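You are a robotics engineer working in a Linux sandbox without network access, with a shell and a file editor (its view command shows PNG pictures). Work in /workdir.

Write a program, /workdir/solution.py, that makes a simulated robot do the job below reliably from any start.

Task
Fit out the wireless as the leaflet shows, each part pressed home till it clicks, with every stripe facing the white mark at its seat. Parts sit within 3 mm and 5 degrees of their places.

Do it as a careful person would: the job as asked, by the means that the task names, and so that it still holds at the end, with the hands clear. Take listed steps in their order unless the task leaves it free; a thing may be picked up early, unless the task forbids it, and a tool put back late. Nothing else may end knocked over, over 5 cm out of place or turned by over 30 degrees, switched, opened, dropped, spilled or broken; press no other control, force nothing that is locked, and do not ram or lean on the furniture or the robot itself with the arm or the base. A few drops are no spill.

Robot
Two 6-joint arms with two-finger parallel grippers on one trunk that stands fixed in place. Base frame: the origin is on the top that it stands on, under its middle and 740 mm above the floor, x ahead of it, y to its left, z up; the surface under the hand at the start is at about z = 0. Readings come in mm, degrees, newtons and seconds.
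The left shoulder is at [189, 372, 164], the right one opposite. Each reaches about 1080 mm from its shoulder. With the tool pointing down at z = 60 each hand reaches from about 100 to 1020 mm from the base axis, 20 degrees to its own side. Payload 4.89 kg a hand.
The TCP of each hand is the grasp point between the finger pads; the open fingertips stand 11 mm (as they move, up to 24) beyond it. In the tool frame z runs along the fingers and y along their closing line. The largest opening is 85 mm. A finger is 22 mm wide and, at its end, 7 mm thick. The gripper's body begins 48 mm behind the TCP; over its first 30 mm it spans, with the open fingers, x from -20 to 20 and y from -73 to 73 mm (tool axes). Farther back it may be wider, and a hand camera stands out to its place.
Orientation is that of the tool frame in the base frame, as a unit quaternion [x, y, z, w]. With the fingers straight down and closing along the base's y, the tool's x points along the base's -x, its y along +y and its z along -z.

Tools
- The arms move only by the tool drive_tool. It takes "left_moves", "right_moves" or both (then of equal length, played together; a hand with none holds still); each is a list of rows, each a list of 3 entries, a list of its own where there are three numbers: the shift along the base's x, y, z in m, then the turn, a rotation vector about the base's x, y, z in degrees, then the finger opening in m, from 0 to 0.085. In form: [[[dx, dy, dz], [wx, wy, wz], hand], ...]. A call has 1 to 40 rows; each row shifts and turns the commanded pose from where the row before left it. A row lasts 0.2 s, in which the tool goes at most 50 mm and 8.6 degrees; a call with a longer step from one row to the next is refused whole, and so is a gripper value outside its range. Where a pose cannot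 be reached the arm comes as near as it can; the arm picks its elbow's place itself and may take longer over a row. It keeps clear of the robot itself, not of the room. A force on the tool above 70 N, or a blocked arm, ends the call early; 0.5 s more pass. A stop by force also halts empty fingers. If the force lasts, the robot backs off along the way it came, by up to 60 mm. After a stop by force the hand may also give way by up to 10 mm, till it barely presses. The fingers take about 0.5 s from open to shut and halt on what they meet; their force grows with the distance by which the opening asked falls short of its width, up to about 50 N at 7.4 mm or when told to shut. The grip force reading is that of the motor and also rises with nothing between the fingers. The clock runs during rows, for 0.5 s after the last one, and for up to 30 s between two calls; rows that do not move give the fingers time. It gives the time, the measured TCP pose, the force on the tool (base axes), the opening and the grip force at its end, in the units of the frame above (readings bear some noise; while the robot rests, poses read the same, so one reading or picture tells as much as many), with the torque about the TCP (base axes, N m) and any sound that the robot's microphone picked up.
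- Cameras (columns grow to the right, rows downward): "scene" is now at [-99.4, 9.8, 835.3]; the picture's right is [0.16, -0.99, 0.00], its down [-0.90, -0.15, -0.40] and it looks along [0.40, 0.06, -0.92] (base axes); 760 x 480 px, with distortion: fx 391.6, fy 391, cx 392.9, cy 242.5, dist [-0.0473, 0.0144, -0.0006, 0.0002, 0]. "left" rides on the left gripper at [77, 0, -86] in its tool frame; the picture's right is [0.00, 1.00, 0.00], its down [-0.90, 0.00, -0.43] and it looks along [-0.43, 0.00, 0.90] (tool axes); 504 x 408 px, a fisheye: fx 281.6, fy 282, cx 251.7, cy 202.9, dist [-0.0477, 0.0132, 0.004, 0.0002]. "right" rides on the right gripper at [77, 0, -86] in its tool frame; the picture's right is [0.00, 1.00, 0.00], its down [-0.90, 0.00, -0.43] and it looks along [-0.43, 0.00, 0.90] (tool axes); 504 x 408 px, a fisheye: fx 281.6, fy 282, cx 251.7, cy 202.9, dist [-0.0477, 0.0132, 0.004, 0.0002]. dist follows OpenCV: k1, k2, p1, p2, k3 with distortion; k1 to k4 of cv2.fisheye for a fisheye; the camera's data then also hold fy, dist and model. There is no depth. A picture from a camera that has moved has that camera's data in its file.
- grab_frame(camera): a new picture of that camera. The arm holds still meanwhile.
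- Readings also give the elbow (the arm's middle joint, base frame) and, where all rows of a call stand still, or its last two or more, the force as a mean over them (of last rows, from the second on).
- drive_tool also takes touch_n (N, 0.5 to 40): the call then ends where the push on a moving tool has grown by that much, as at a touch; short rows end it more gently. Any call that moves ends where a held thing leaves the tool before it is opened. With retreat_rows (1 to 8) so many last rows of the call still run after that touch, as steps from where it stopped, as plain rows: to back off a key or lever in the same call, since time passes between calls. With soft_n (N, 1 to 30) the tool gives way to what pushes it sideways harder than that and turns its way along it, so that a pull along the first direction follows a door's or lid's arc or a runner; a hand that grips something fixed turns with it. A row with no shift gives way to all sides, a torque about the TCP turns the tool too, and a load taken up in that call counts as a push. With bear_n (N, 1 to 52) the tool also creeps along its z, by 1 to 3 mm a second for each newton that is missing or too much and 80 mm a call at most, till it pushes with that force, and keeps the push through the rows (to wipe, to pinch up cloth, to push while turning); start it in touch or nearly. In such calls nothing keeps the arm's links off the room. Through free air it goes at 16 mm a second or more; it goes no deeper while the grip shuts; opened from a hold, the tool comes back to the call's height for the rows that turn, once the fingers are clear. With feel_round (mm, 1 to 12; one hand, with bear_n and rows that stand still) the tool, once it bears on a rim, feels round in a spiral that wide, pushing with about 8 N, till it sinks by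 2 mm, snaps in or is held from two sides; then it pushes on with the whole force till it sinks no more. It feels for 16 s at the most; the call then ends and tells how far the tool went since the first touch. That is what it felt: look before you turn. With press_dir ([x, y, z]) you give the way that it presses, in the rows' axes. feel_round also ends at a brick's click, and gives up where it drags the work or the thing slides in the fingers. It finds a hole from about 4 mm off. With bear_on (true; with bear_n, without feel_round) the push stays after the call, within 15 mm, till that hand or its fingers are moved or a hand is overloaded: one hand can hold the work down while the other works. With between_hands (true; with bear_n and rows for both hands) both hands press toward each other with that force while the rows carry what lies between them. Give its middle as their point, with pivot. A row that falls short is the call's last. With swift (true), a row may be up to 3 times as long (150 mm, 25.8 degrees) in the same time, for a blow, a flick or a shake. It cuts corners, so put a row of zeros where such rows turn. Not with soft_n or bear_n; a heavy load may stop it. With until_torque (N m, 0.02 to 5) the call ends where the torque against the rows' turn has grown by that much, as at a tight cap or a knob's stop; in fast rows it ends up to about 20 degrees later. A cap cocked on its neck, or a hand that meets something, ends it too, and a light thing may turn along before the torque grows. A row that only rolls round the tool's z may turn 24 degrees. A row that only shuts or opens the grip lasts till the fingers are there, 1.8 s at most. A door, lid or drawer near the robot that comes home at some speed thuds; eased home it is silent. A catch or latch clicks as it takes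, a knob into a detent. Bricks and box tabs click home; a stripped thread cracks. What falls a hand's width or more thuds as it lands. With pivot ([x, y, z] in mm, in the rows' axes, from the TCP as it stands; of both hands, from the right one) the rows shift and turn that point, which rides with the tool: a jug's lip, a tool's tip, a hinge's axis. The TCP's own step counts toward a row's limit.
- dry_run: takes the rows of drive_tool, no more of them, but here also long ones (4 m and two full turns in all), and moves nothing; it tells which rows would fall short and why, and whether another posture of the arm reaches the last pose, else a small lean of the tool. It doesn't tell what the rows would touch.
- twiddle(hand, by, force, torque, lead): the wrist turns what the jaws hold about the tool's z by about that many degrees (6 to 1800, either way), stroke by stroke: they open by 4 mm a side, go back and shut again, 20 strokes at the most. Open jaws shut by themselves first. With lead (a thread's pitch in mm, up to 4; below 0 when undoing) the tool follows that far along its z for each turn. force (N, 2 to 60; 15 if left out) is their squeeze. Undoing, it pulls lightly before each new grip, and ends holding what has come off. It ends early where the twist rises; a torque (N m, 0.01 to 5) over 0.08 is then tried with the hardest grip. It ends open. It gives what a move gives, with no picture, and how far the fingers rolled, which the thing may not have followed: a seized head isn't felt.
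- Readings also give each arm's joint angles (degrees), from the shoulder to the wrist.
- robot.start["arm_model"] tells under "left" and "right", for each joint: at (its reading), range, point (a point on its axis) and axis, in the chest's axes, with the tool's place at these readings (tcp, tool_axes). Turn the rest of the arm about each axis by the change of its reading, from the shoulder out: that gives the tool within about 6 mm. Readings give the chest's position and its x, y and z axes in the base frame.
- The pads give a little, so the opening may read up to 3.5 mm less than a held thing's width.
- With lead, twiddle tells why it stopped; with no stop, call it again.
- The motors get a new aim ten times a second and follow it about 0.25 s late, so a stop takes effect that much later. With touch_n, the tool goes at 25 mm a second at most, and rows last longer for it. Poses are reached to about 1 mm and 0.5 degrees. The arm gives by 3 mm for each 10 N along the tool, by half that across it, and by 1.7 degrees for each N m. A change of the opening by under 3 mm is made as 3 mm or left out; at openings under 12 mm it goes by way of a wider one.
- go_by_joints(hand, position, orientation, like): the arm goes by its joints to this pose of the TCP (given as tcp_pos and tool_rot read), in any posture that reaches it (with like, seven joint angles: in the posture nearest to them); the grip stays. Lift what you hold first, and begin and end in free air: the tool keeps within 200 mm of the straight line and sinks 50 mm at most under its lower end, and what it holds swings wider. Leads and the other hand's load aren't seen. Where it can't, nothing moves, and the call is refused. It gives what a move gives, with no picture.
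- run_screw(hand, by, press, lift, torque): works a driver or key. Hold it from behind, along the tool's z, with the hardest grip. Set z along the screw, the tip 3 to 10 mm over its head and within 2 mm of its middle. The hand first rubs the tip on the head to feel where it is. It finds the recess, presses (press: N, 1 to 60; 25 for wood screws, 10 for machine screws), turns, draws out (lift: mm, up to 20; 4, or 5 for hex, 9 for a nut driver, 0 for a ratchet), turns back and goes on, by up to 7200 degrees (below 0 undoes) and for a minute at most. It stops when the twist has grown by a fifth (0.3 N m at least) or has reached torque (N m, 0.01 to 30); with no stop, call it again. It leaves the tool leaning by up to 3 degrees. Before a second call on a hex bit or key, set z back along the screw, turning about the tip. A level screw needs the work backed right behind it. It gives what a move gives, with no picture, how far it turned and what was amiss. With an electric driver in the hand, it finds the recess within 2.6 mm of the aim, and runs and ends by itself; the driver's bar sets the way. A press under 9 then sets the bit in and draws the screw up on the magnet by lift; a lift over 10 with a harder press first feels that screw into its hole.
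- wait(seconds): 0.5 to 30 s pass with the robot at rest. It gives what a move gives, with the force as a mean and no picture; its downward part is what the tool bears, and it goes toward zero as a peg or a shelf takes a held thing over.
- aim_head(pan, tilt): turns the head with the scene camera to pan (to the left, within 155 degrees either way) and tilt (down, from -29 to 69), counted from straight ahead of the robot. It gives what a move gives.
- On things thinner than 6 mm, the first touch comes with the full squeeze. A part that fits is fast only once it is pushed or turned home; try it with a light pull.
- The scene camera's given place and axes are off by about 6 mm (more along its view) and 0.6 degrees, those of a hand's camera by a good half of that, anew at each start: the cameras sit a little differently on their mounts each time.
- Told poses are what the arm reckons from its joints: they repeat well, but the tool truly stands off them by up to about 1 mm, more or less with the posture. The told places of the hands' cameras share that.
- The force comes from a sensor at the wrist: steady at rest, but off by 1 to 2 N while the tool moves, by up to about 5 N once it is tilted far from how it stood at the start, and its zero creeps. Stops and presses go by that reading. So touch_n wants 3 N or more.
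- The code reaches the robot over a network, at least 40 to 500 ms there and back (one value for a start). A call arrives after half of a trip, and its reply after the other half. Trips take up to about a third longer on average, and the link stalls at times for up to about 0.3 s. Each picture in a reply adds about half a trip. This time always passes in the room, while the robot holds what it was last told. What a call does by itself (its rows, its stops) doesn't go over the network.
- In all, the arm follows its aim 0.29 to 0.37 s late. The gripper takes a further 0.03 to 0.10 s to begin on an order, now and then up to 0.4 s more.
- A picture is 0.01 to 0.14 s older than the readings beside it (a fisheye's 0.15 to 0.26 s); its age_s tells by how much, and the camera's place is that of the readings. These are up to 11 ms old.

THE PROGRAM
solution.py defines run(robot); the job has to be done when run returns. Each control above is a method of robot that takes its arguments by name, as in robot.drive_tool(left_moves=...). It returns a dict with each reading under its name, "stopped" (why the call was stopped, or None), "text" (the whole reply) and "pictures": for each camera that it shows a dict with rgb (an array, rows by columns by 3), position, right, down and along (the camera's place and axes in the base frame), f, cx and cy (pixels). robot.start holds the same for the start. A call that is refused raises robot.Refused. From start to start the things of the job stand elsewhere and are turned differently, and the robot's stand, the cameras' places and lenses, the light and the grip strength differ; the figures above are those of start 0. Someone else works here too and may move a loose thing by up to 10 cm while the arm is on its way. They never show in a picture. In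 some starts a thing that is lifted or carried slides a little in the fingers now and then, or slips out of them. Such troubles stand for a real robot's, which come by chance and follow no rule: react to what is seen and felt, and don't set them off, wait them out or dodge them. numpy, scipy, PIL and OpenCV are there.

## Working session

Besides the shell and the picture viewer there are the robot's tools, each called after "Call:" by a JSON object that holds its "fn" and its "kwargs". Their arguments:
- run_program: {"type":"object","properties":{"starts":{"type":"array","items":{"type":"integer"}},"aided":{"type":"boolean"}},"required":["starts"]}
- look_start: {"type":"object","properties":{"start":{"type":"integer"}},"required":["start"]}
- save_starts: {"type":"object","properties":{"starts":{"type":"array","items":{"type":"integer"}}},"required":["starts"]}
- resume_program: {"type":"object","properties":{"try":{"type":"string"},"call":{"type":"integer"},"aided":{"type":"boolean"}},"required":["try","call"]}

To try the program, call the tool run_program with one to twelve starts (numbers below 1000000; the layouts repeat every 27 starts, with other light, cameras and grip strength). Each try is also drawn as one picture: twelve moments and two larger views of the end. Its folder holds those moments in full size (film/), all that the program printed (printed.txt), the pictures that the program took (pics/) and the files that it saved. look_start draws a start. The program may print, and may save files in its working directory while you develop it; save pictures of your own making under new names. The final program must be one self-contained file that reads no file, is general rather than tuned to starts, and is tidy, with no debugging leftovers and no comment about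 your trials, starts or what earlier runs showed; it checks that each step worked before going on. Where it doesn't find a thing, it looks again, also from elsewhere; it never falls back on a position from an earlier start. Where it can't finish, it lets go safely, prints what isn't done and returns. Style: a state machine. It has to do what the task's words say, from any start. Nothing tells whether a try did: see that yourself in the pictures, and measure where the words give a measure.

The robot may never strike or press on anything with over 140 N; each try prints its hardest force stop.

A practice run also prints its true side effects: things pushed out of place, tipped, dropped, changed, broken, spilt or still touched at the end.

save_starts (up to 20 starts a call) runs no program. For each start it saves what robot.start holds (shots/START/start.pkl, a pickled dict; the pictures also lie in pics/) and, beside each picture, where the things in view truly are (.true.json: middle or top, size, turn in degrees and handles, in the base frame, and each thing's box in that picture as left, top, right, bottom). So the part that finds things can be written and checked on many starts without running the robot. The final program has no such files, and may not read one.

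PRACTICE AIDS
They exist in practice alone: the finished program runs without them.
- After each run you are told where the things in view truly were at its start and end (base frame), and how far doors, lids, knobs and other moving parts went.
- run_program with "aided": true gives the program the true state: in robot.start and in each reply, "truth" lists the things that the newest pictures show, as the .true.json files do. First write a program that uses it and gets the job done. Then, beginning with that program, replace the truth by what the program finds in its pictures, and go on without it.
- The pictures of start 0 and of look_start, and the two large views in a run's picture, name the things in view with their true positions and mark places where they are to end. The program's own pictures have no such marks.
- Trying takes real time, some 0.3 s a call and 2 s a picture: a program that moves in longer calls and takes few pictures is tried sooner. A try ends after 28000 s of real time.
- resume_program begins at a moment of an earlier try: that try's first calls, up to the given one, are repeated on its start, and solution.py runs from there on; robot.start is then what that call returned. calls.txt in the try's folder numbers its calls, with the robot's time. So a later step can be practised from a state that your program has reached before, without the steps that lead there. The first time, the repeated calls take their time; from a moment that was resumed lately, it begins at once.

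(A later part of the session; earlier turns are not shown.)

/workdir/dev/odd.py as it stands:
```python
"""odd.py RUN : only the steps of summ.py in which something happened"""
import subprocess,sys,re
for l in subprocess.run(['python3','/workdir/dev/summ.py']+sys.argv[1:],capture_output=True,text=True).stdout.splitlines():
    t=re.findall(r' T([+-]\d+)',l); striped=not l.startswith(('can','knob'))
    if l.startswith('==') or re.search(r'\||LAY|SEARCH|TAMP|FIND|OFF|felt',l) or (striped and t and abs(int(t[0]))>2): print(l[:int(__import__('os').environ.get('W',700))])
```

```bash
cd /workdir && python3 dev/odd.py 031 | cut -c1-260; grep -h TRUTH runs/031*/trace.txt | awk '{print $0}' | sed 's/.*yaw//' | awk '{print $1}' | sort -n | uniq -c | awk '$2>-8 && $2<8'
```

```text
== 031_start100
== 031_start101
grey v #39 s h13.6 h13.6 felt 1.1 [-3.2 -2.1] K0.8 F29.9 i-0.1 T+0
can    #94 LAY_DOWN h1.9 F27.6 i0.0 T+79
== 031_start102
knob   #132 r0.46 h8.9 h9.2 felt 1.3 [ 0.7 -1.3] F38.1 i0.0 T-168
knob   #137 h3.3 TAMP F28. i0.0 T+53
== 031_start103
dial   #117 h10.5 h10.2 felt 1.2 [-0.6 1.6] sk 2.7 [ 0.1 -0.1 3.3] a-0.8 F39.1 i1.5 T+1
== 031_start104
red va #17 |#18 grasp: the fingers missed the red valve| s h2.3 K0.5 F33.3 i0.2 T+1
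can    #107 h15.1 h15.1 felt 0.3 [-1.2 -0.1] snap i0.0 T+100
== 031_start92
red va #17 r0.36 |#19 pass_to_top: the red valve is not plainly seen in the hand| FIND_IN_HAND |#21 found 0.89 60| |#24 pass_to_top: the hands can't meet| LAY_DOWN s h1.2 K-0.2 F34.1 i-0.9 T+0
grey v #46 s h14.8 h14.8 felt 2.7 [ 1.1 -0.3] K-1.8 F37.2 i-0.3 T+1
clear  #68 s PASS_BACK s h23.1 h23.1 felt 22.7 [-4.4 -3.9] |#86 feel_round: the clear valve does not go in| s h2.6 K-0.2 F25.1 i-1.3 T+0
can    #115 r0.45 FIND_IN_HAND |#119 found 0.77 1| LAY_DOWN |#124 STOP stopped in row 5 (left hand): the held thing left the tool; the commanded pose is now the measured one 1061.2| |#124 grasp: a part slipped out of the left hand| SEARCH |#124 fallen [437. 20
knob   #174 h8.7 h7.9 felt 0.6 [ 1.8 -0.8] F27.6 i0.0 T+22
== 031_start98
red va #17 |#18 grasp: the fingers missed the red valve| s h14.8 h5.3 h5.3 K0.0 F32.2 i-1.0 T+0
blue v #52 s h13.8 h13.8 felt 1.3 [-0.7 -0.4] K1.4 F27.3 i0.6 T+0
can    #107 LAY_DOWN h1.2 F15.1 i0.0 T+60
== 031_start99
      1 -6.0
      1 -2.0
      5 -1.0
     35 0.0
     19 1.0
      5 2.0
      1 4.0
```

```bash
cd /workdir && grep -B1 -E "TRUTH.* yaw (-6|4)\.0" runs/031*/trace.txt | cut -c1-200; sed -n '/next_step clear/,/next_step green/p' runs/031_start92/trace.txt | cut -c1-220; sed -n '/#137/,$p' runs/031_start102/trace.txt | cut -c1-220
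```

```text
runs/031_start101/trace.txt-inspect knob 1.0 [-0.  -0.5  0. ] 0.0
runs/031_start101/trace.txt:   TRUTH [0.6 0.  0. ] yaw 4.0 tilt 0
--
runs/031_start104/trace.txt-inspect knob 1.0 [-0.3 -0.2 -0.1] 0.0
runs/031_start104/trace.txt:   TRUTH [ 0. -0.  0.] yaw -6.0 tilt 0
[553s cpu31 #68] next_step clear valve
[553s cpu31 #68] approach 
[564s cpu32 #69] grasp 
  refit 0.7
[574s cpu32 #70] pass_to_top 
  refit 0.62
[595s cpu33 #72] measure 
  sight 0.83
  sight 0.84
  sight 0.82
  sight 0.79
stripes [[140.94, 0.5], [54.0, 0.07], [25.25, 0.97]] expected 100.0 seen 100.1 1.4
[612s cpu34 #76] come_over_seat 
[612s cpu34 #76] pass_back 
  refit 0.55
[629s cpu35 #78] pass_to_top 
  refit 0.61
[648s cpu36 #80] measure 
  sight 0.79
  sight 0.85
  sight 0.73
  sight 0.71
stripes [[127.87, 1.0], [53.92, 0.12], [62.86, 0.12]] expected 100.0 seen 103.6 1.32
[665s cpu37 #84] come_over_seat 
[669s cpu37 #85] lower 
touch at 23.1 [ 0.5 -0.9 -0.2] 
touch at 23.1 [ 0.6 -0.8  0. ] 
[680s cpu38 #86] feel_round 
   TEXT None ["right joints allow a turn about the tool's z of: [10.0, -330.0]", 'the right tool went since the first touch: [-4.8, -4.1, -0.7]']
felt 22.7 [-4.4 -3.9] 
feel_round: the clear valve does not go in
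[697s cpu38 #86] recover 
[700s cpu38 #86] measure 
  sight 0.63
  sight 0.66
  sight 0.68
  sight 0.75
stripes [[30.46, 0.11], [58.33, 0.05], [129.72, 0.74]] expected 60.0 seen 65.2 1.21
[716s cpu39 #90] come_over_seat 
[731s cpu39 #91] lower 
touch at 2.6 [ 1.1 -0.4 -0.1] 
[742s cpu39 #92] align 
[743s cpu39 #92] centre_key 
   TEXT None ["right joints allow a turn about the tool's z of: [20.0, -320.0]"]
   TEXT stopped in row 20 (right hand): the torque grew by the amount asked; the commanded pose is now the measured one ["right joints allow a turn about the tool's z of: [30.0, -310.0]", 'stopped in row 20 (right hand):
key 15.5 [ 0.6 -0.6 -0.1]
keymid -0.2
[751s cpu39 #92] press 
  push -0.3 [-0.4 -0.9  8.9] 
  push -0.4 [-0.3 -1.1 16.2] 
  push -1.5 [-3.3 -4.8 25.1] snap
[760s cpu39 #92] inspect 
inspect clear valve 0.67 [-0.4 -1.   1.8] -1.3
   TRUTH [-0.2 -0.   0. ] yaw 0.0 tilt 0
[765s cpu40 #93] plan_ahead 
[765s cpu40 #93] next_step green coil
[1211s cpu57 #137] plan_ahead 
[1211s cpu57 #137] next_step knob
[1211s cpu57 #137] approach 
[1218s cpu57 #138] grasp 
  refit 0.86
[1227s cpu57 #139] come_over_seat 
[1231s cpu58 #140] lower 
touch at 3.3 [0.  0.7 0.8] 
[1242s cpu58 #141] align 
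[1242s cpu58 #141] press 
  push -2.9 [-0.8  0.6  3.9] 
[1247s cpu58 #141] tamp 
  push -0.1 [-1.3 -1.1 11.3] 
  push -0.2 [-3.7 -3.2 21. ] 
  push -1.6 [-4.1 -3.6 28. ] snap
[1262s cpu58 #141] inspect 
inspect knob 1.0 [-0.8 -0.5 -0.9] 0.0
   TRUTH [0.6 0.1 0. ] yaw 53.0 tilt 0
[1265s cpu58 #142] plan_ahead 
[1265s cpu58 #142] next_step 
[1265s cpu58 #142] finish 
```

```bash
cd /workdir && cat src/a_base.py src/c_arm.py src/d_camera.py
```

```text
"""Fit out the wireless: five valves, two coils, two cans, the dial and two knobs.

The program is a state machine (class Job). It surveys the bench with the hand cameras and
then takes the parts in the leaflet's order. One hand picks a lying part up and passes it
to the other, which holds it by its top. The free hand's camera measures how the part and
its stripe sit in that grip. The part is lowered into its seat by feel and pressed till it
is heard to click. All lengths are in mm, all angles in degrees.
"""
import contextlib
import copy
import heapq
import itertools
from dataclasses import dataclass, replace
from functools import cached_property, lru_cache, partial

import cv2
import numpy as np
from scipy.optimize import least_squares
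from scipy.sparse.csgraph import dijkstra
from scipy.spatial.transform import Rotation

HANDS = ("left", "right")
X, Y, Z = np.eye(3)


# ---------------------------------------------------------------- poses

def unit(v):
    v = np.asarray(v, float)
    return v / (np.linalg.norm(v, axis=-1, keepdims=True) + 1e-12)


def heading(angle):
    """The level direction at this angle from x."""
    a = np.radians(angle)
    return np.stack([np.cos(a), np.sin(a), np.zeros_like(a)], -1)


def bearing(v):
    return np.degrees(np.arctan2(v[..., 1], v[..., 0]))


def wrap(angle):
    return (angle + 180.0) % 360.0 - 180.0


def angle_between(a, b):
    return np.degrees(np.arccos(np.clip(np.sum(unit(a) * unit(b), -1), -1, 1)))


def shift(v):
    pose = np.eye(4)
    pose[:3, 3] = v
    return pose


def turn(rotvec):
    pose = np.eye(4)
    pose[:3, :3] = cv2.Rodrigues(np.radians(np.asarray(rotvec, float)))[0]
    return pose


def spins(angles):
    return np.array([turn(Z * angle) for angle in angles])


def frame(origin, z, x=None):
    """The pose at origin with this z axis, and with its x axis as near to x as can be."""
    z = unit(z)
    if x is None:
        x = X if abs(z[0]) < 0.8 else Y
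    y = unit(np.cross(z, x))
    pose = shift(origin)
    pose[:3, :3] = np.stack([np.cross(y, z), y, z], 1)
    return pose


def upright(origin, yaw):
    return frame(origin, Z, heading(yaw))


def inverse(pose):
    return np.linalg.inv(pose)


def transform(pose, points):
    return np.asarray(points, float) @ pose[:3, :3].T + pose[:3, 3]


def difference(a, b):
    """Shift and rotation vector, in base axes, that lead from pose a to pose b."""
    rotvec = Rotation.from_matrix(b[:3, :3] @ a[:3, :3].T).as_rotvec(degrees=True)
    return b[:3, 3] - a[:3, 3], rotvec


def between(a, b, count):
    """Evenly spaced poses after a, up to b."""
    step, rotvec = difference(a, b)
    poses = np.tile(a, (count, 1, 1))
    for pose, share in zip(poses, np.arange(1, count + 1) / count):
        pose[:3, :3] = turn(rotvec * share)[:3, :3] @ a[:3, :3]
        pose[:3, 3] += step * share
    return poses


def grid(xs, ys, z=0.0):
    """Points on a level grid: a row for each y, a column for each x."""
    return np.stack(np.meshgrid(xs, ys, [z]), -1)[:, :, 0].astype(float)


def leaning(lean, sides):
    """Lines of sight that lean from straight down, so as to look from each of the sides."""
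    return -Z * np.cos(np.radians(lean)) - heading(np.asarray(sides, float)) * np.sin(np.radians(lean))


# ---------------------------------------------------------------- the robot's body

SHOULDER = np.array([60.0, -420.0, 164.0])  # of the right arm; the left is its mirror image
UPPER_ARM, FOREARM, WRIST_SIDE, WRIST_LINK, TOOL_LENGTH = 425.0, 392.0, 134.0, 100.0, 242.0
JOINT_LOW = np.array([-120.0, -70.0, 12.0, -60.0, 16.0, -172.0])
JOINT_HIGH = np.array([120.0, 95.0, 161.0, 230.0, 164.0, 172.0])
JOINT_TRAVEL = np.array([9.0, 10.0, 7.0, 4.0, 4.0, 1.6])  # mm that a degree moves the arm
FULLY_OPEN = 85.0


def mirror(hand, poses):
    flip = np.array([1.0, -1.0 if hand == "left" else 1.0, 1.0, 1.0])
    return poses * flip[:, None] * flip


def arm_chain(q):
    """Joint places, the sideways axis and the tool poses of a right arm at angles q (n x 6)."""
    j1, j2, j3, j4, j5, j6 = np.radians(q).T[..., None]
    out = np.cos(j1) * X + np.sin(j1) * Y
    side = np.cos(j1) * Y - np.sin(j1) * X
    pitch = j2 + j3 - j4
    link = np.cos(pitch) * out - np.sin(pitch) * Z
    elbow = SHOULDER + UPPER_ARM * (np.sin(j2) * out + np.cos(j2) * Z)
    wrist = elbow + FOREARM * (np.sin(j2 + j3) * out + np.cos(j2 + j3) * Z)
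    centre = wrist + WRIST_SIDE * side + WRIST_LINK * link
    z = np.cos(j5) * side - np.sin(j5) * (np.sin(pitch) * out + np.cos(pitch) * Z)
    x = -np.cos(j6) * link - np.sin(j6) * np.cross(z, link)
    poses = np.tile(np.eye(4), (len(q), 1, 1))
    poses[:, :3] = np.stack([x, np.cross(z, x), z, centre + TOOL_LENGTH * z], 2)
    return elbow, wrist, centre, side, poses


def tool_poses(hand, q):
    return mirror(hand, arm_chain(np.atleast_2d(q))[-1])


def joint_angles(hand, poses):
    """Elbow-up joint angles (n x 6) for tool poses; a row is NaN where there are none."""
    poses = mirror(hand, np.reshape(poses, (-1, 4, 4)))
    x, z = poses[:, :3, 0], poses[:, :3, 2]
    centre = poses[:, :3, 3] - TOOL_LENGTH * z - SHOULDER
    with np.errstate(invalid="ignore"):
        reach = np.sqrt(centre[:, 0] ** 2 + centre[:, 1] ** 2 - WRIST_SIDE ** 2)
        j1 = np.radians(wrap(bearing(centre))) - np.arctan2(WRIST_SIDE, reach)
        out = heading(np.degrees(j1))
        side = np.cross(Z, out)
        j5 = np.arccos(np.sum(z * side, 1))
        pitch = np.arctan2(-np.sum(z * out, 1), -z[:, 2])
        link = np.cos(pitch)[:, None] * out - np.sin(pitch)[:, None] * Z
        j6 = np.arctan2(-np.sum(x * np.cross(z, link), 1), -np.sum(x * link, 1))
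        far, high = reach - WRIST_LINK * np.cos(pitch), centre[:, 2] + WRIST_LINK * np.sin(pitch)
        j3 = np.arccos((far ** 2 + high ** 2 - UPPER_ARM ** 2 - FOREARM ** 2) / (2 * UPPER_ARM * FOREARM))
        j2 = np.arctan2(far, high) - np.arctan2(FOREARM * np.sin(j3), UPPER_ARM + FOREARM * np.cos(j3))
    q = np.degrees(np.stack([j1, j2, j3, j2 + j3 - pitch, j5, j6], 1))
    q[~(np.all((q >= JOINT_LOW) & (q <= JOINT_HIGH), 1) & (reach > 40))] = np.nan
    return q


def beads(a, b, count, radius):
    """Balls (x, y, z, radius) in a row from a to b."""
    share = np.linspace(0, 1, count)[:, None]
    centres = np.asarray(a, float)[..., None, :] * (1 - share) + np.asarray(b, float)[..., None, :] * share
    return np.concatenate([centres, np.full(centres.shape[:-1] + (1,), radius)], -1)


def link_balls(hand, q):
    """Balls that fill the arm's links (n x k x 4); the first NEAR_LINKS end at the elbow."""
    elbow, wrist, centre, side, poses = arm_chain(np.atleast_2d(q))
    z = poses[:, :3, 2]
    balls = np.concatenate([
        beads(SHOULDER + 60 * side, SHOULDER + 158 * side, 3, 62),
        beads(SHOULDER + 138 * side, elbow + 138 * side, 10, 53),
        beads(elbow + 27 * side, elbow + 162 * side, 4, 60),
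        beads(elbow + 7 * side, wrist + 7 * side, 10, 42),
        beads(wrist - 13 * side, wrist + (WRIST_SIDE + 8) * side, 5, 45),
        beads(wrist + WRIST_SIDE * side, centre, 4, 43),
        beads(centre - 26 * z, centre + 100 * z, 5, 44)], 1)
    return balls * [1, -1 if hand == "left" else 1, 1, 1]


NEAR_LINKS, FAR_LINKS, ALL_LINKS = 13, 24, 41


def fingertip(width):
    """How far the fingertips stand beyond the TCP at this opening."""
    return 11.0 + np.sqrt(57.15 ** 2 - (width / 2 - 4.9) ** 2) - 43.04


@lru_cache(200)
def hand_balls(width):
    """Balls that fill the gripper and its camera, in the tool frame."""
    tip, inner = fingertip(width), width / 2
    knuckle = np.array([0, inner + 25.7, tip - 51])
    finger = [beads([x, inner + 3.5, tip - 3.5], [x, inner + 3.5, tip - 34], 6, 3.5) for x in (-7.8, -2.6, 2.6, 7.8)]
    for x in (-3.5, 3.5):
        finger.append(beads([x, inner + 8, tip - 11], [x, inner + 8, tip - 32], 4, 5.6))
        finger.append(beads([x, inner + 13, tip - 39], knuckle + 2 * x * X, 3, 6.5))
        finger.append(beads(knuckle + 2 * x * X, [2 * x, 62, -88], 5, 10.0))
        finger.append(beads([3 * x, inner + 10, tip - 46], [3 * x, 13, -75], 4, 8.0))
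    finger = np.concatenate(finger)
    body = [beads([0, -28, -70], [0, 28, -70], 3, 22.0), beads([0, -45, -92], [0, 45, -92], 2, 20.0),
            beads([0, 0, -104], [0, 0, -135], 2, 42.0), beads([42, 0, -135], [78, 0, -105], 3, 16.0),
            beads([80, 0, -96], [80, 0, -96], 1, 23.0), beads([-40, 0, -128], [-40, 0, -128], 1, 18.0)]
    return np.concatenate([finger, finger * [1, -1, 1, 1]] + body)


def place_balls(poses, balls):
    """Balls given in a frame, for each pose of that frame (n x k x 4)."""
    poses = np.reshape(poses, (-1, 4, 4))
    centres = balls[:, :3] @ poses[:, :3, :3].transpose(0, 2, 1) + poses[:, None, :3, 3]
    return np.concatenate([centres, np.broadcast_to(balls[:, 3:], centres.shape[:2] + (1,))], 2)


def bounds(balls):
    return (balls[..., :3] - balls[..., 3:]).min(-2), (balls[..., :3] + balls[..., 3:]).max(-2)


def near_balls(balls, others, far):
    """Those of the balls (n x k x 4) that come near the others in any of the n arrangements."""
    low, high = bounds(others)
    reach = balls[..., 3:] + far
    near = (balls[..., :3] > low[:, None] - reach) & (balls[..., :3] < high[:, None] + reach)
    return balls[:, near.all(2).any(0)]


def ball_gap(a, b, far=60.0):
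    """The least gap (up to far) between two sets of balls (n x k x 4; n may be 1), for each n."""
    count = max(len(a), len(b))
    a, b = near_balls(a, b, far), near_balls(b, a, far)
    gap = np.full(count, far)
    if a.size and b.size:
        a, b = (np.broadcast_to(c.astype(np.float32), (count,) + c.shape[1:]) for c in (a, b))
        size = max(1, 500000 // (a.shape[1] * b.shape[1]))
        for i in range(0, count, size):
            p, q = a[i:i + size], b[i:i + size]
            square = (np.sum(p[..., :3] ** 2, 2)[..., None] + np.sum(q[..., :3] ** 2, 2)[:, None]
                      - 2 * p[..., :3] @ q[..., :3].transpose(0, 2, 1))
            gap[i:i + size] = (np.sqrt(np.abs(square)) - p[..., 3:] - q[:, None, :, 3]).min((1, 2))
    return np.minimum(gap, far)


@dataclass
class Solid:
    """A box, or a cylinder along z, about the origin of its pose."""
    pose: np.ndarray
    half: tuple
    round: bool = False

    def distance(self, points):
        p = np.abs((points - self.pose[:3, 3]) @ self.pose[:3, :3])
        if self.round:
            p = np.stack([np.hypot(p[..., 0], p[..., 1]), p[..., 2]], -1) - self.half[1:]
        else:
            p = p - self.half
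        return np.linalg.norm(np.maximum(p, 0), axis=-1) + np.minimum(p.max(-1), 0)

    def hides(self, eye, points):
        """Whether the box stands between the eye and the points."""
        start = (points - self.pose[:3, 3]) @ self.pose[:3, :3]
        way = (eye - points) @ self.pose[:3, :3] + 1e-9
        middle, spread = -start / way, np.abs(self.half / way)
        enter, leave = (middle - spread).max(-1), (middle + spread).min(-1)
        return (enter < leave) & (leave > 0) & (enter < 1)


def box(pose, centre, size):
    return Solid(pose @ shift(centre), tuple(np.array(size) / 2))


def cylinder(pose, low, high, radius):
    return Solid(pose @ shift(Z * (low + high) / 2), (radius, radius, (high - low) / 2), True)


def solid_gap(balls, solids, far=60.0):
    """The least gap (up to far) between balls (n x k x 4) and solids, for each n."""
    gap = np.full(len(balls), far)
    low, high = bounds(balls)
    for solid in solids:
        centre, extent = solid.pose[:3, 3], np.abs(solid.pose[:3, :3]) @ solid.half
        near = np.all((low < centre + extent + far) & (high > centre - extent - far), 1)
        if near.any():
            gaps = solid.distance(balls[near, :, :3]) - balls[near, :, 3]
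            gap[near] = np.minimum(gap[near], gaps.min(1))
    return gap


def column(hand):
    foot = shift([SHOULDER[0], SHOULDER[1] * (-1 if hand == "left" else 1), 0])
    return [cylinder(foot, 0, 100, 76), cylinder(foot, 0, 240, 62)]


MAST = [cylinder(np.eye(4), 0, 30, 40), cylinder(frame([10, 0, 0], [-0.23, 0, 1]), 0, 880, 25),
        box(np.eye(4), [-125, 0, 850], [130, 100, 110])]
TRUNK = column("left") + column("right") + MAST
COLUMN_BALLS = np.concatenate([beads([60, y, 25], [60, y, 190], 7, 60) for y in (-420, 420)]
                              + [beads([15, 0, 30], [-60, 0, 400], 9, 38)])


# ---------------------------------------------------------------- cameras

def picture_pose(picture):
    return frame(picture["position"], picture["along"], picture["right"])


class Camera:
    """The fisheye on a hand. Its true seat is the told one times a correction."""

    CLEAR_SIGHT = unit([0.0, -0.25, 1.0])  # the middle of what the fingers leave free

    def __init__(self, picture, tool):
        self.focal = np.array([picture["f"], picture["fy"]])
        self.centre = np.array([picture["cx"], picture["cy"]])
        self.dist = np.array(picture["dist"], float)
        self.shape = picture["rgb"].shape[:2]
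        self.mount = inverse(tool) @ picture_pose(picture)
        self.correction = np.eye(4)
        self.line_of_sight = self.mount[:3, :3] @ self.CLEAR_SIGHT

    def stretch(self, angle):
        k, t = self.dist, angle * angle
        return 1 + t * (k[0] + t * (k[1] + t * (k[2] + t * k[3])))

    def pixels(self, local):
        across = np.hypot(local[..., 0], local[..., 1]) + 1e-9
        angle = np.minimum(np.arctan2(across, local[..., 2]), 1.7)
        return local[..., :2] * (angle * self.stretch(angle) / across)[..., None] * self.focal + self.centre

    def sees(self, pixels, border=3):
        """Whether the pixels lie in the picture, short of its black corners."""
        inside = np.all((pixels > border) & (pixels < np.array(self.shape[::-1]) - 1 - border), -1)
        return inside & (np.linalg.norm(pixels - self.centre, axis=-1) < 290 - border)

    def would_show(self, pose, points, balls, masked):
        """Whether from this pose the points would show, past the balls and outside the masked pixels."""
        offset, centres = points - pose[:3, 3], balls[:, :3] - pose[:3, 3]
        pixels, along = self.pixels(offset @ pose[:3, :3]), unit(offset) @ centres.T
        hidden = (along > 0) & (np.sum(centres ** 2, 1) - along ** 2 < balls[:, 3] ** 2)
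        return self.sees(pixels) & ~hidden.any(1) & (lookup(masked.view(np.uint8), pixels, cv2.INTER_NEAREST) == 0)

    def aims(self, target, distances, sights, yaws):
        """Tool poses that have the target in clear sight, along each of the lines of sight."""
        sight = frame(self.mount[:3, 3], self.line_of_sight, X)
        lines = np.array([frame(target - distance * unit(line), line) for distance in distances for line in sights])
        return (lines[:, None] @ spins(yaws) @ inverse(sight)).reshape(-1, 4, 4)


class View:
    """A picture, with the distance at which the robot blocks the sight at each pixel."""

    def __init__(self, camera, picture, robot_balls):
        self.camera, self.picture = camera, picture
        self.rgb, self.told = picture["rgb"], picture_pose(picture)
        self.layers = {}
        self.blocked = self.shadow(np.concatenate([robot_balls, COLUMN_BALLS]))

    @property
    def pose(self):
        return self.told @ self.camera.correction

    @property
    def eye(self):
        return self.pose[:3, 3]

    def project(self, points):
        pose = self.pose
        return self.camera.pixels((points - pose[:3, 3]) @ pose[:3, :3])

    def shadow(self, balls):
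        depth = np.full(self.camera.shape, 5000, np.uint16)
        offset = balls[:, :3] - self.eye
        distance, pixels = np.linalg.norm(offset, axis=1), self.project(balls[:, :3])
        for i in np.argsort(balls[:, 3] - distance):
            if distance[i] > balls[i, 3] + 10 and offset[i] @ self.pose[:3, 2] > 0:
                size = self.camera.focal[0] * np.arcsin((balls[i, 3] + 1.5) / distance[i]) * 1.05 + 1
                cv2.circle(depth, pixels[i].round().astype(int).tolist(), int(size), int(distance[i]), -1)
        return depth

    def shows(self, points, pixels=None):
        """Whether the points are in the picture and not behind the robot."""
        pixels = self.project(points) if pixels is None else pixels
        blocked = lookup(self.blocked, pixels, cv2.INTER_NEAREST)
        return self.camera.sees(pixels) & (blocked > np.linalg.norm(points - self.eye, axis=-1))

    @cached_property
    def grey(self):
        return np.log(self.rgb.mean(2, dtype=np.float32) + 20)

    @cached_property
    def colours(self):
        """Brightness, redness and blueness of each pixel, smoothed for finding edges."""
        return cv2.GaussianBlur(self.rgb @ np.float32([[0.25, 1, 0], [0.25, -1, -1], [0.25, 0, 1]]), (0, 0), 0.7)

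    @cached_property
    def tones(self):
        """Log brightness, redness and blueness of each pixel, less those of the bench's wood near it."""
        tones = np.log(self.rgb + np.float32(6)) @ np.float32([[1 / 3, 1, 0], [1 / 3, -1, -1], [1 / 3, 0, 1]])
        bench = grid(np.arange(0, 680, 20), np.arange(-600, 600, 20))
        samples = lookup(tones, self.project(bench))[self.shows(bench)]
        samples = samples[np.all(np.abs(samples - WOOD_TONES) < [1.0, 0.14, 0.12], 1)]
        usual = np.median(samples, 0) if len(samples) > 10 else WOOD_TONES
        wood, small = usual, cv2.resize(tones, None, fx=0.25, fy=0.25, interpolation=cv2.INTER_AREA)
        for limits, blur in (([1.0, 0.08, 0.11], 16), ([0.9, 0.055, 0.09], 9), ([0.8, 0.045, 0.08], 5)):
            mask = np.all(np.abs(small - wood) < limits, 2, keepdims=True).astype(np.float32)
            sums = cv2.GaussianBlur(np.concatenate([small * mask, mask], 2), (0, 0), blur)
            wood = (sums[..., :3] + 0.03 * wood) / (sums[..., 3:] + 0.03)
        glare = (self.rgb[..., :1] > 250) & (tones[..., 2:] < usual[2] + 0.1)  # wood too bright to tell its tones
        return (tones - cv2.resize(wood.astype(np.float32), tones.shape[1::-1])) * np.where(glare, np.float32(0.3), 1)

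    def layer(self, colours):
        """How likely each pixel is to have one of the colours."""
        if colours not in self.layers:
            shares = colour_shares(self.tones)
            self.layers[colours] = sum(shares[name] for name in colours.split())
        return self.layers[colours]


WOOD_TONES = np.array([4.95, 0.2, -0.32])


def lookup(image, pixels, how=cv2.INTER_LINEAR):
    """The image's values at pixels of any shape."""
    count = pixels.size // 2
    rows = np.zeros((count // 512 + 1, 512, 2), np.float32)
    rows.reshape(-1, 2)[:count] = pixels.reshape(-1, 2)
    values = cv2.remap(image, rows, None, how, borderMode=cv2.BORDER_REPLICATE)
    return values.reshape((-1,) + image.shape[2:])[:count].reshape(pixels.shape[:-1] + image.shape[2:])
```

```bash
cd /workdir && cat src/e_motion.py
```

```text
# ---------------------------------------------------------------- moving

class Trouble(Exception):
    """A step did not work out."""


class Lost(Trouble):
    """A part is not where it was thought to be."""


class Shifted(Trouble):
    """A part does not sit in the hand as it was thought to."""


class NoWay(Trouble):
    """No free way leads to a pose; nothing has been run into."""


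NO_BALLS = np.zeros((0, 4))
TRANSIT_GAP, ARMS_GAP = 25.0, 32.0
GIVE = 0.43  # mm that an arm gives for each newton of a downward push
HARDEST_PUSH = 52.0
CRAMPED = np.array([10, 10, 10, 10, 25, 6])  # degrees from the limits
STRETCHED = 28.0  # degrees of the elbow
SHOULDER_GAP = 6.0
PARKED = np.array([[j1, j2, j3, j2 + j3, 90.0, 0.0] for j1 in range(-80, 101, 20)
                   for j2 in (-25, -10, 5, 20) for j3 in (30, 50, 70, 90, 105) if 10 < j2 + j3 < 95])


class Arm:
    """What is known of one arm: its readings, the opening it was told and what it holds."""

    def __init__(self, hand, start):
        self.hand, self.other = hand, None
        self.read(start)
        self.opening, self.load = FULLY_OPEN, NO_BALLS
        self.shunned = []  # postures to which no way was found
        self.caution = 0.0  # added to the margins once the arm has fallen short
        self.stop = JOINT_LOW[0]  # how far the first joint can swing outward once all parts are seated
        self.camera = Camera(start["pictures"][hand], self.pose)
        self.side = 1 if hand == "left" else -1

    def read(self, reply):
        self.pose = shift(reply[self.hand + "_tcp_pos"])
        self.pose[:3, :3] = Rotation.from_quat(reply[self.hand + "_tool_rot"]).as_matrix()
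        self.q = np.delete(np.array(reply[self.hand + "_joint angles"], float), 2)
        self.width = float(np.clip(reply[self.hand + "_width"], 0, FULLY_OPEN))
        self.force = np.array(reply[self.hand + "_wrist_force"], float)

    @property
    def roll(self):
        """How far the last joint is turned about the tool's z."""
        return -self.side * self.q[5]

    def tool_balls(self):
        return np.concatenate([hand_balls(self.width), self.load])

    def balls(self, q=None, tool=None):
        """The links and the hand with its load, as they stand or at each row of q."""
        poses = self.pose if q is None else tool_poses(self.hand, q)
        tool = place_balls(poses, self.tool_balls() if tool is None else tool)
        return np.concatenate([link_balls(self.hand, self.q if q is None else q), tool], 1)

    def room_to_robot(self, balls):
        """Room beyond the margins that the links and the hand need to the robot's body."""
        links, tool, own = balls[:, :ALL_LINKS], balls[:, ALL_LINKS:], column(self.hand)
        return np.min([ball_gap(tool, links[:, :NEAR_LINKS]) - 25,
                       ball_gap(links[:, FAR_LINKS + 3:], links[:, :NEAR_LINKS - 3]) - 25,
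                       solid_gap(links[:, FAR_LINKS:], own) - 28, solid_gap(tool, own) - 21,
                       solid_gap(balls, column(self.other.hand) + MAST) - 22], 0) - self.caution

    def spare_room(self, balls, solids):
        """The least of that room and of what the links have to spare to the solids."""
        return np.min([self.room_to_robot(balls), solid_gap(balls[:, 3:ALL_LINKS], solids) - 15,
                       solid_gap(balls[:, 2:3], solids) - SHOULDER_GAP], 0)

    def find_stop(self, solids):
        """Notes how far outward the shoulder can swing before it meets one of the solids."""
        q = np.outer(np.arange(JOINT_LOW[0], 30), np.eye(6)[0])
        barred = solid_gap(link_balls(self.hand, q)[:, 2:3], solids) < SHOULDER_GAP + 2
        self.stop = q[barred, 0].max(initial=JOINT_LOW[0])

    def at_ease(self, q, spare=0.0):
        """Whether each posture is neither past the stop nor stretched out, with so much to spare."""
        return (q[..., 0] >= self.stop + spare) & (q[..., 2] > STRETCHED + spare)

    def travel_cost(self, q):
        """The length of the way to each posture, with extras for those near the joints' limits or not at ease."""
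        cramped = np.maximum(CRAMPED - np.minimum(q - JOINT_LOW, JOINT_HIGH - q), 0).sum(-1)
        return np.linalg.norm((q - self.q) * JOINT_TRAVEL, axis=-1) + 25 * cramped + 2e4 * ~self.at_ease(q)

    def reach(self, poses, back=0.0):
        """Joint angles for the poses; NaN unless the hand can also draw back from them by so much."""
        q = joint_angles(self.hand, poses)
        if back:
            q[~(np.abs(joint_angles(self.hand, poses @ shift(-Z * back)) - q).max(1) < 60)] = np.nan
        for posture in self.shunned:
            q[np.abs(q - posture)[:, :5].max(1) < 12] = np.nan
        return q

    def fits(self, q, solids, gap, tool=None):
        """Whether the arm has room at each posture, with this gap round its hand."""
        balls = self.balls(q, tool)
        roomy = (self.spare_room(balls, solids) > 0) & (solid_gap(balls[:, ALL_LINKS:], solids) > gap)
        return roomy & ~np.isnan(q[:, 0])


def first(count, items):
    return list(itertools.islice(items, count))


def in_order(costs, test, most=1500):
    """The indices that pass the test, the cheapest first; the test is given them in batches."""
    order = np.argsort(costs)[:min(most, np.isfinite(costs).sum())]
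    for begin in range(0, len(order), 40):
        batch = order[begin:begin + 40]
        yield from batch[test(batch)]


def joint_line(a, b, step):
    count = max(1, int(np.ceil(np.linalg.norm((b - a) * JOINT_TRAVEL) / step)))
    return a + np.arange(1, count + 1)[:, None] / count * (b - a)


def pose_line(a, b, step=45.0):
    move, rotvec = difference(a, b)
    return between(a, b, max(1, int(np.ceil(max(np.linalg.norm(move) / step, np.linalg.norm(rotvec) / 8)))))


def as_rows(start, poses):
    """Steps (shift, turn) that lead through the poses, each as long as a row may be."""
    steps, last = [], start
    for pose, following in zip(poses, list(poses[1:]) + [None]):
        if following is not None:
            move, rotvec = difference(last, following)
            if np.linalg.norm(move) < 45 and np.linalg.norm(rotvec) < 8:
                continue
        for part in pose_line(last, pose):
            steps.append(difference(last, part))
            last = part
    return steps


class Body:
    """The two arms: reads them, plans their ways past the things on the bench, and drives them."""

    def __init__(self, robot, bench):
        self.robot, self.bench = robot, bench
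        self.left, self.right = self.arms = [Arm(hand, robot.start) for hand in HANDS]
        self.left.other, self.right.other = self.right, self.left
        self.rng = np.random.default_rng(0)
        self.stopped, self.heard = None, ""

    def run_rows(self, arm, steps, rest=2, **options):
        """Plays the steps, then rests. Returns whether they ran to their end."""
        steps = list(steps) + [(np.zeros(3), np.zeros(3))] * rest
        rows = [[(move / 1000).tolist(), rotvec.tolist(), arm.opening / 1000] for move, rotvec in steps]
        for begin in range(0, len(rows), 40):
            reply = self.robot.drive_tool(**{arm.hand + "_moves": rows[begin:begin + 40]}, **options)
            for each in self.arms:
                each.read(reply)
            self.stopped = reply["stopped"]
            self.heard += str(reply.get("heard") or "")
            for each in self.arms:
                if len(each.load) and each.width < 8:
                    each.load = NO_BALLS
                    raise Trouble(f"a part slipped out of the {each.hand} hand")
            if self.stopped:
                return False
        return True

    def forget_shunned(self):
        self.left.shunned, self.right.shunned = [], []

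    def clicked(self):
        return "snap" in self.heard or "click" in self.heard

    def follow(self, arm, poses, rest=2, **options):
        """Drives through the poses; anything that keeps the hand from the last is trouble."""
        if not self.run_rows(arm, as_rows(arm.pose, poses), rest, **options):
            raise Trouble(f"the {arm.hand} arm was stopped: {self.stopped}")
        move, rotvec = difference(arm.pose, poses[-1])
        if np.linalg.norm(move) > 8 or np.linalg.norm(rotvec) > 4:
            arm.caution = min(arm.caution + 8, 24)
            raise NoWay(f"the {arm.hand} arm fell short")

    def glide(self, arm, goal, rest=2, **options):
        self.follow(arm, pose_line(arm.pose, goal), rest, **options)

    def settle(self, arm, goal):
        """Takes out what is left of the way to a pose."""
        move, rotvec = difference(arm.pose, goal)
        if np.linalg.norm(move) > 0.4 or np.linalg.norm(rotvec) > 0.25:
            self.glide(arm, goal)

    def feel(self, arm, goal, force):
        """Goes slowly toward a pose. Returns whether a touch ended the way."""
        return not self.run_rows(arm, as_rows(arm.pose, pose_line(arm.pose, goal, 20)), touch_n=force)

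    def push_home(self, arm, free, most_way):
        """Pushes down harder and harder, yielding sideways, till a click. Free is the force read in free air.

        Returns whether it clicked; it gives up once the hand has sunk by most_way, or at the hardest push.
        """
        top = arm.pose[2, 3]
        while not self.clicked() and arm.force[2] - free[2] < HARDEST_PUSH and top - arm.pose[2, 3] < most_way:
            step = np.append(np.clip(0.05 * (arm.force - free)[:2], -0.4, 0.4), -2.0)
            if not self.run_rows(arm, [(step, np.zeros(3))] * 2, rest=1):
                break
            print('  push', round(arm.pose[2, 3] - top, 1), arm.force, self.heard)  # DEV
        self.ease_off(arm, free)
        return self.clicked()

    def ease_off(self, arm, free):
        """Raises the hand till it no longer pushes down."""
        self.run_rows(arm, [(Z * (GIVE * max(arm.force[2] - free[2], 0) + 0.4), np.zeros(3))], rest=2)

    def swivel(self, arm, axis, angle, step=4.0, **options):
        """Turns the hand about the upright through a point. Returns whether it got all the way."""
        turns = spins(np.linspace(0, angle, int(np.ceil(abs(angle) / step)) + 1))
        poses = shift(axis) @ turns @ shift(-axis) @ arm.pose
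        return self.run_rows(arm, [difference(a, b) for a, b in zip(poses, poses[1:])], **options)

    def roll(self, arm, angle):
        """Rolls the hand to this angle of its last joint."""
        by = angle - arm.roll
        count = int(np.ceil(abs(by) / 20))
        if count and not self.run_rows(arm, [(np.zeros(3), arm.pose[:3, 2] * by / count)] * count, 3):
            raise Trouble(f"the {arm.hand} hand was stopped: {self.stopped}")

    def set_opening(self, arm, opening):
        opening = float(np.clip(opening, 0, FULLY_OPEN))
        if abs(opening - arm.opening) > 0.5:
            arm.opening = opening
            self.run_rows(arm, [], rest=3)

    def look(self, arm):
        picture = self.robot.grab_frame(camera=arm.hand)["pictures"][arm.hand]
        balls = np.concatenate([each.balls(tool=hand_balls(each.width))[0] for each in self.arms])
        return View(arm.camera, picture, balls)

    def route(self, arm, goal, mind_other):
        """Joint angles along a free way to the goal's, or None. The margins are less only near a tight end."""
        solids, tool, other = self.bench.solids(), arm.tool_balls(), arm.other.balls()

        def gaps(q):
            balls = arm.balls(q, tool)
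            return np.stack([arm.spare_room(balls, solids), solid_gap(balls[:, ALL_LINKS:], solids),
                             ball_gap(balls, other) if mind_other else np.full(len(q), 60.0)], 1)

        ends = np.array([arm.q, goal])
        at_ends, margins = gaps(ends) - 2, [0.0, TRANSIT_GAP, ARMS_GAP + arm.caution]
        for widening in (0.08, 0.0):
            def free(q):
                away = np.linalg.norm((q[:, None] - ends) * JOINT_TRAVEL, axis=2, keepdims=True)
                return np.all(gaps(q) >= np.minimum(margins, (at_ends + widening * away).min(1)), 1)

            way = self.find_way(arm, goal, free)
            if way is not None:
                return way
        return None

    def find_way(self, arm, goal, free):
        """The straight way by the joints, or else the shortest detour, whose postures are all free; or None."""
        direct = joint_line(arm.q, goal, 30)
        if free(direct).all():
            return direct
        nodes = self.waypoints(arm, goal)
        nodes = np.concatenate([[arm.q, goal], nodes[free(nodes)]])
        lengths = np.linalg.norm((nodes[:, None] - nodes) * JOINT_TRAVEL, axis=2) + 60
        lengths[0, 1] = lengths[1, 0] = np.inf
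        passed = set()
        for _ in range(120):
            before = dijkstra(lengths, indices=1, return_predecessors=True)[1]
            if before[0] < 0:
                break
            chain = [0]
            while chain[-1] != 1:
                chain.append(before[chain[-1]])
            for a, b in zip(chain, chain[1:]):
                if (a, b) not in passed:
                    if not free(joint_line(nodes[a], nodes[b], 30)).all():
                        lengths[a, b] = lengths[b, a] = np.inf
                        break
                    passed.add((a, b))
            else:
                return np.concatenate([joint_line(nodes[a], nodes[b], 30) for a, b in zip(chain, chain[1:])])
        return None

    def waypoints(self, arm, goal):
        """Postures that a detour may pass: the ends and the way between them, raised and scattered; and parked ones."""
        shares = np.concatenate([[0, 0, 0, 1, 1, 1], self.rng.uniform(0, 1, 90)])[:, None]
        q = arm.q + shares * (goal - arm.q)
        q[6:66] += self.rng.normal(0, 1, (60, 6)) * [12, 8, 8, 10, 8, 15]
        q[66:, 0] += self.rng.uniform(-45, 20, 30)
        q[66:, 1:5] = self.rng.choice(PARKED, 30)[:, 1:5]
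        poses = tool_poses(arm.hand, q)
        poses[:66, 2, 3] += np.concatenate([[50, 120, 220] * 2, self.rng.uniform(0, 220, 60)])
        q = joint_angles(arm.hand, poses)
        return q[~np.isnan(q[:, 0])]

    def go_along(self, arm, way, last, rest):
        fine = np.concatenate([joint_line(a, b, 8) for a, b in zip([arm.q, *way], way)])
        poses = tool_poses(arm.hand, fine)
        poses[-1] = poses[-1] if last is None else last
        self.follow(arm, poses, rest)

    def make_way(self, arm, balls):
        """Parks the arm clear of the balls (n x k x 4), unless it is clear of them already."""
        balls = balls[::max(1, len(balls) // 12)][None, :, :].reshape(1, -1, 4)
        if ball_gap(arm.balls(), balls, 80.0)[0] >= 48 + arm.other.caution:
            return
        parked = PARKED.copy()
        parked[:, 5] = arm.q[5]
        parked = parked[arm.fits(parked, self.bench.solids(), TRANSIT_GAP)]
        places = arm.balls(parked)
        gap = np.minimum(ball_gap(places, balls, 80.0), ball_gap(places, arm.other.balls(), 80.0))
        cost = np.where(gap > ARMS_GAP, arm.travel_cost(parked) - 30 * gap, np.inf)
        for best in np.argsort(cost)[:3]:
            way = self.route(arm, parked[best], True) if np.isfinite(cost[best]) else None
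            if way is not None:
                return self.go_along(arm, way, None, 1)

    def travel(self, arm, goal, rest=2, keep_other=False, then=None):
        """Goes to a pose by a free way. The other arm makes way, also for the poses in then, unless it is kept."""
        q = joint_angles(arm.hand, goal)[0]
        way = None if np.isnan(q[0]) else self.route(arm, q, keep_other)
        if way is not None and not keep_other:
            swept = arm.balls(way)
            later = [] if then is None else [arm.balls(joint_angles(arm.hand, then))]
            self.make_way(arm.other, np.concatenate([swept[::-1]] + later))
            gaps = ball_gap(swept, arm.other.balls())
            if gaps.min() < ARMS_GAP + arm.caution:
                way = self.route(arm, q, True) if gaps[-1] > TRANSIT_GAP else None
        if way is None:
            arm.shunned += [] if keep_other else [q]
            raise NoWay(f"no free way for the {arm.hand} arm")
        self.go_along(arm, way, goal, rest)

    def travel_to_any(self, goals, **options):
        """Goes to the first of the goals (arm, pose) to which there is a way, and returns that arm."""
        for arm, pose in itertools.islice(goals, 6):
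            try:
                self.travel(arm, pose, **options)
                return arm
            except NoWay:
                continue
        raise NoWay("no place to go to can be reached")

    def viewpoints(self, arms, target, distances, sights, costs=0.0, holder=None, held=None):
        """Arms and poses that show the target along one of the sights, the handiest first.

        The costs go with the sights. The arm keeps clear of the balls in holder and held, the sight of the former.
        """
        yaws, solids = np.arange(0, 360, 24), self.bench.solids()
        costs = np.tile(np.repeat(np.broadcast_to(costs, len(sights)), len(yaws)), len(distances))

        def options(arm):
            poses = arm.camera.aims(target, distances, sights, yaws)
            q, eyes = arm.reach(poses), (poses @ arm.camera.mount)[:, :3, 3]

            def test(batch):
                balls, out = arm.balls(q[batch]), eyes[batch] - target
                sight = beads(target + 45 * unit(out), target + 0.7 * out, 6, 14)
                good = arm.fits(q[batch], solids, TRANSIT_GAP - 5) & (ball_gap(sight, balls[:, :ALL_LINKS]) > 10)
                good &= solid_gap(sight, TRUNK + self.bench.tall_things()) > 0
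                if holder is not None:
                    good &= ball_gap(balls, np.concatenate([holder, held])[None]) > ARMS_GAP + arm.caution
                    good &= ball_gap(sight, holder[None]) > 0
                return good

            total = arm.travel_cost(q) + costs
            return ((total[i], arm.hand, i, arm, poses[i]) for i in in_order(total, test))

        return (option[-2:] for option in heapq.merge(*map(options, arms)))
```

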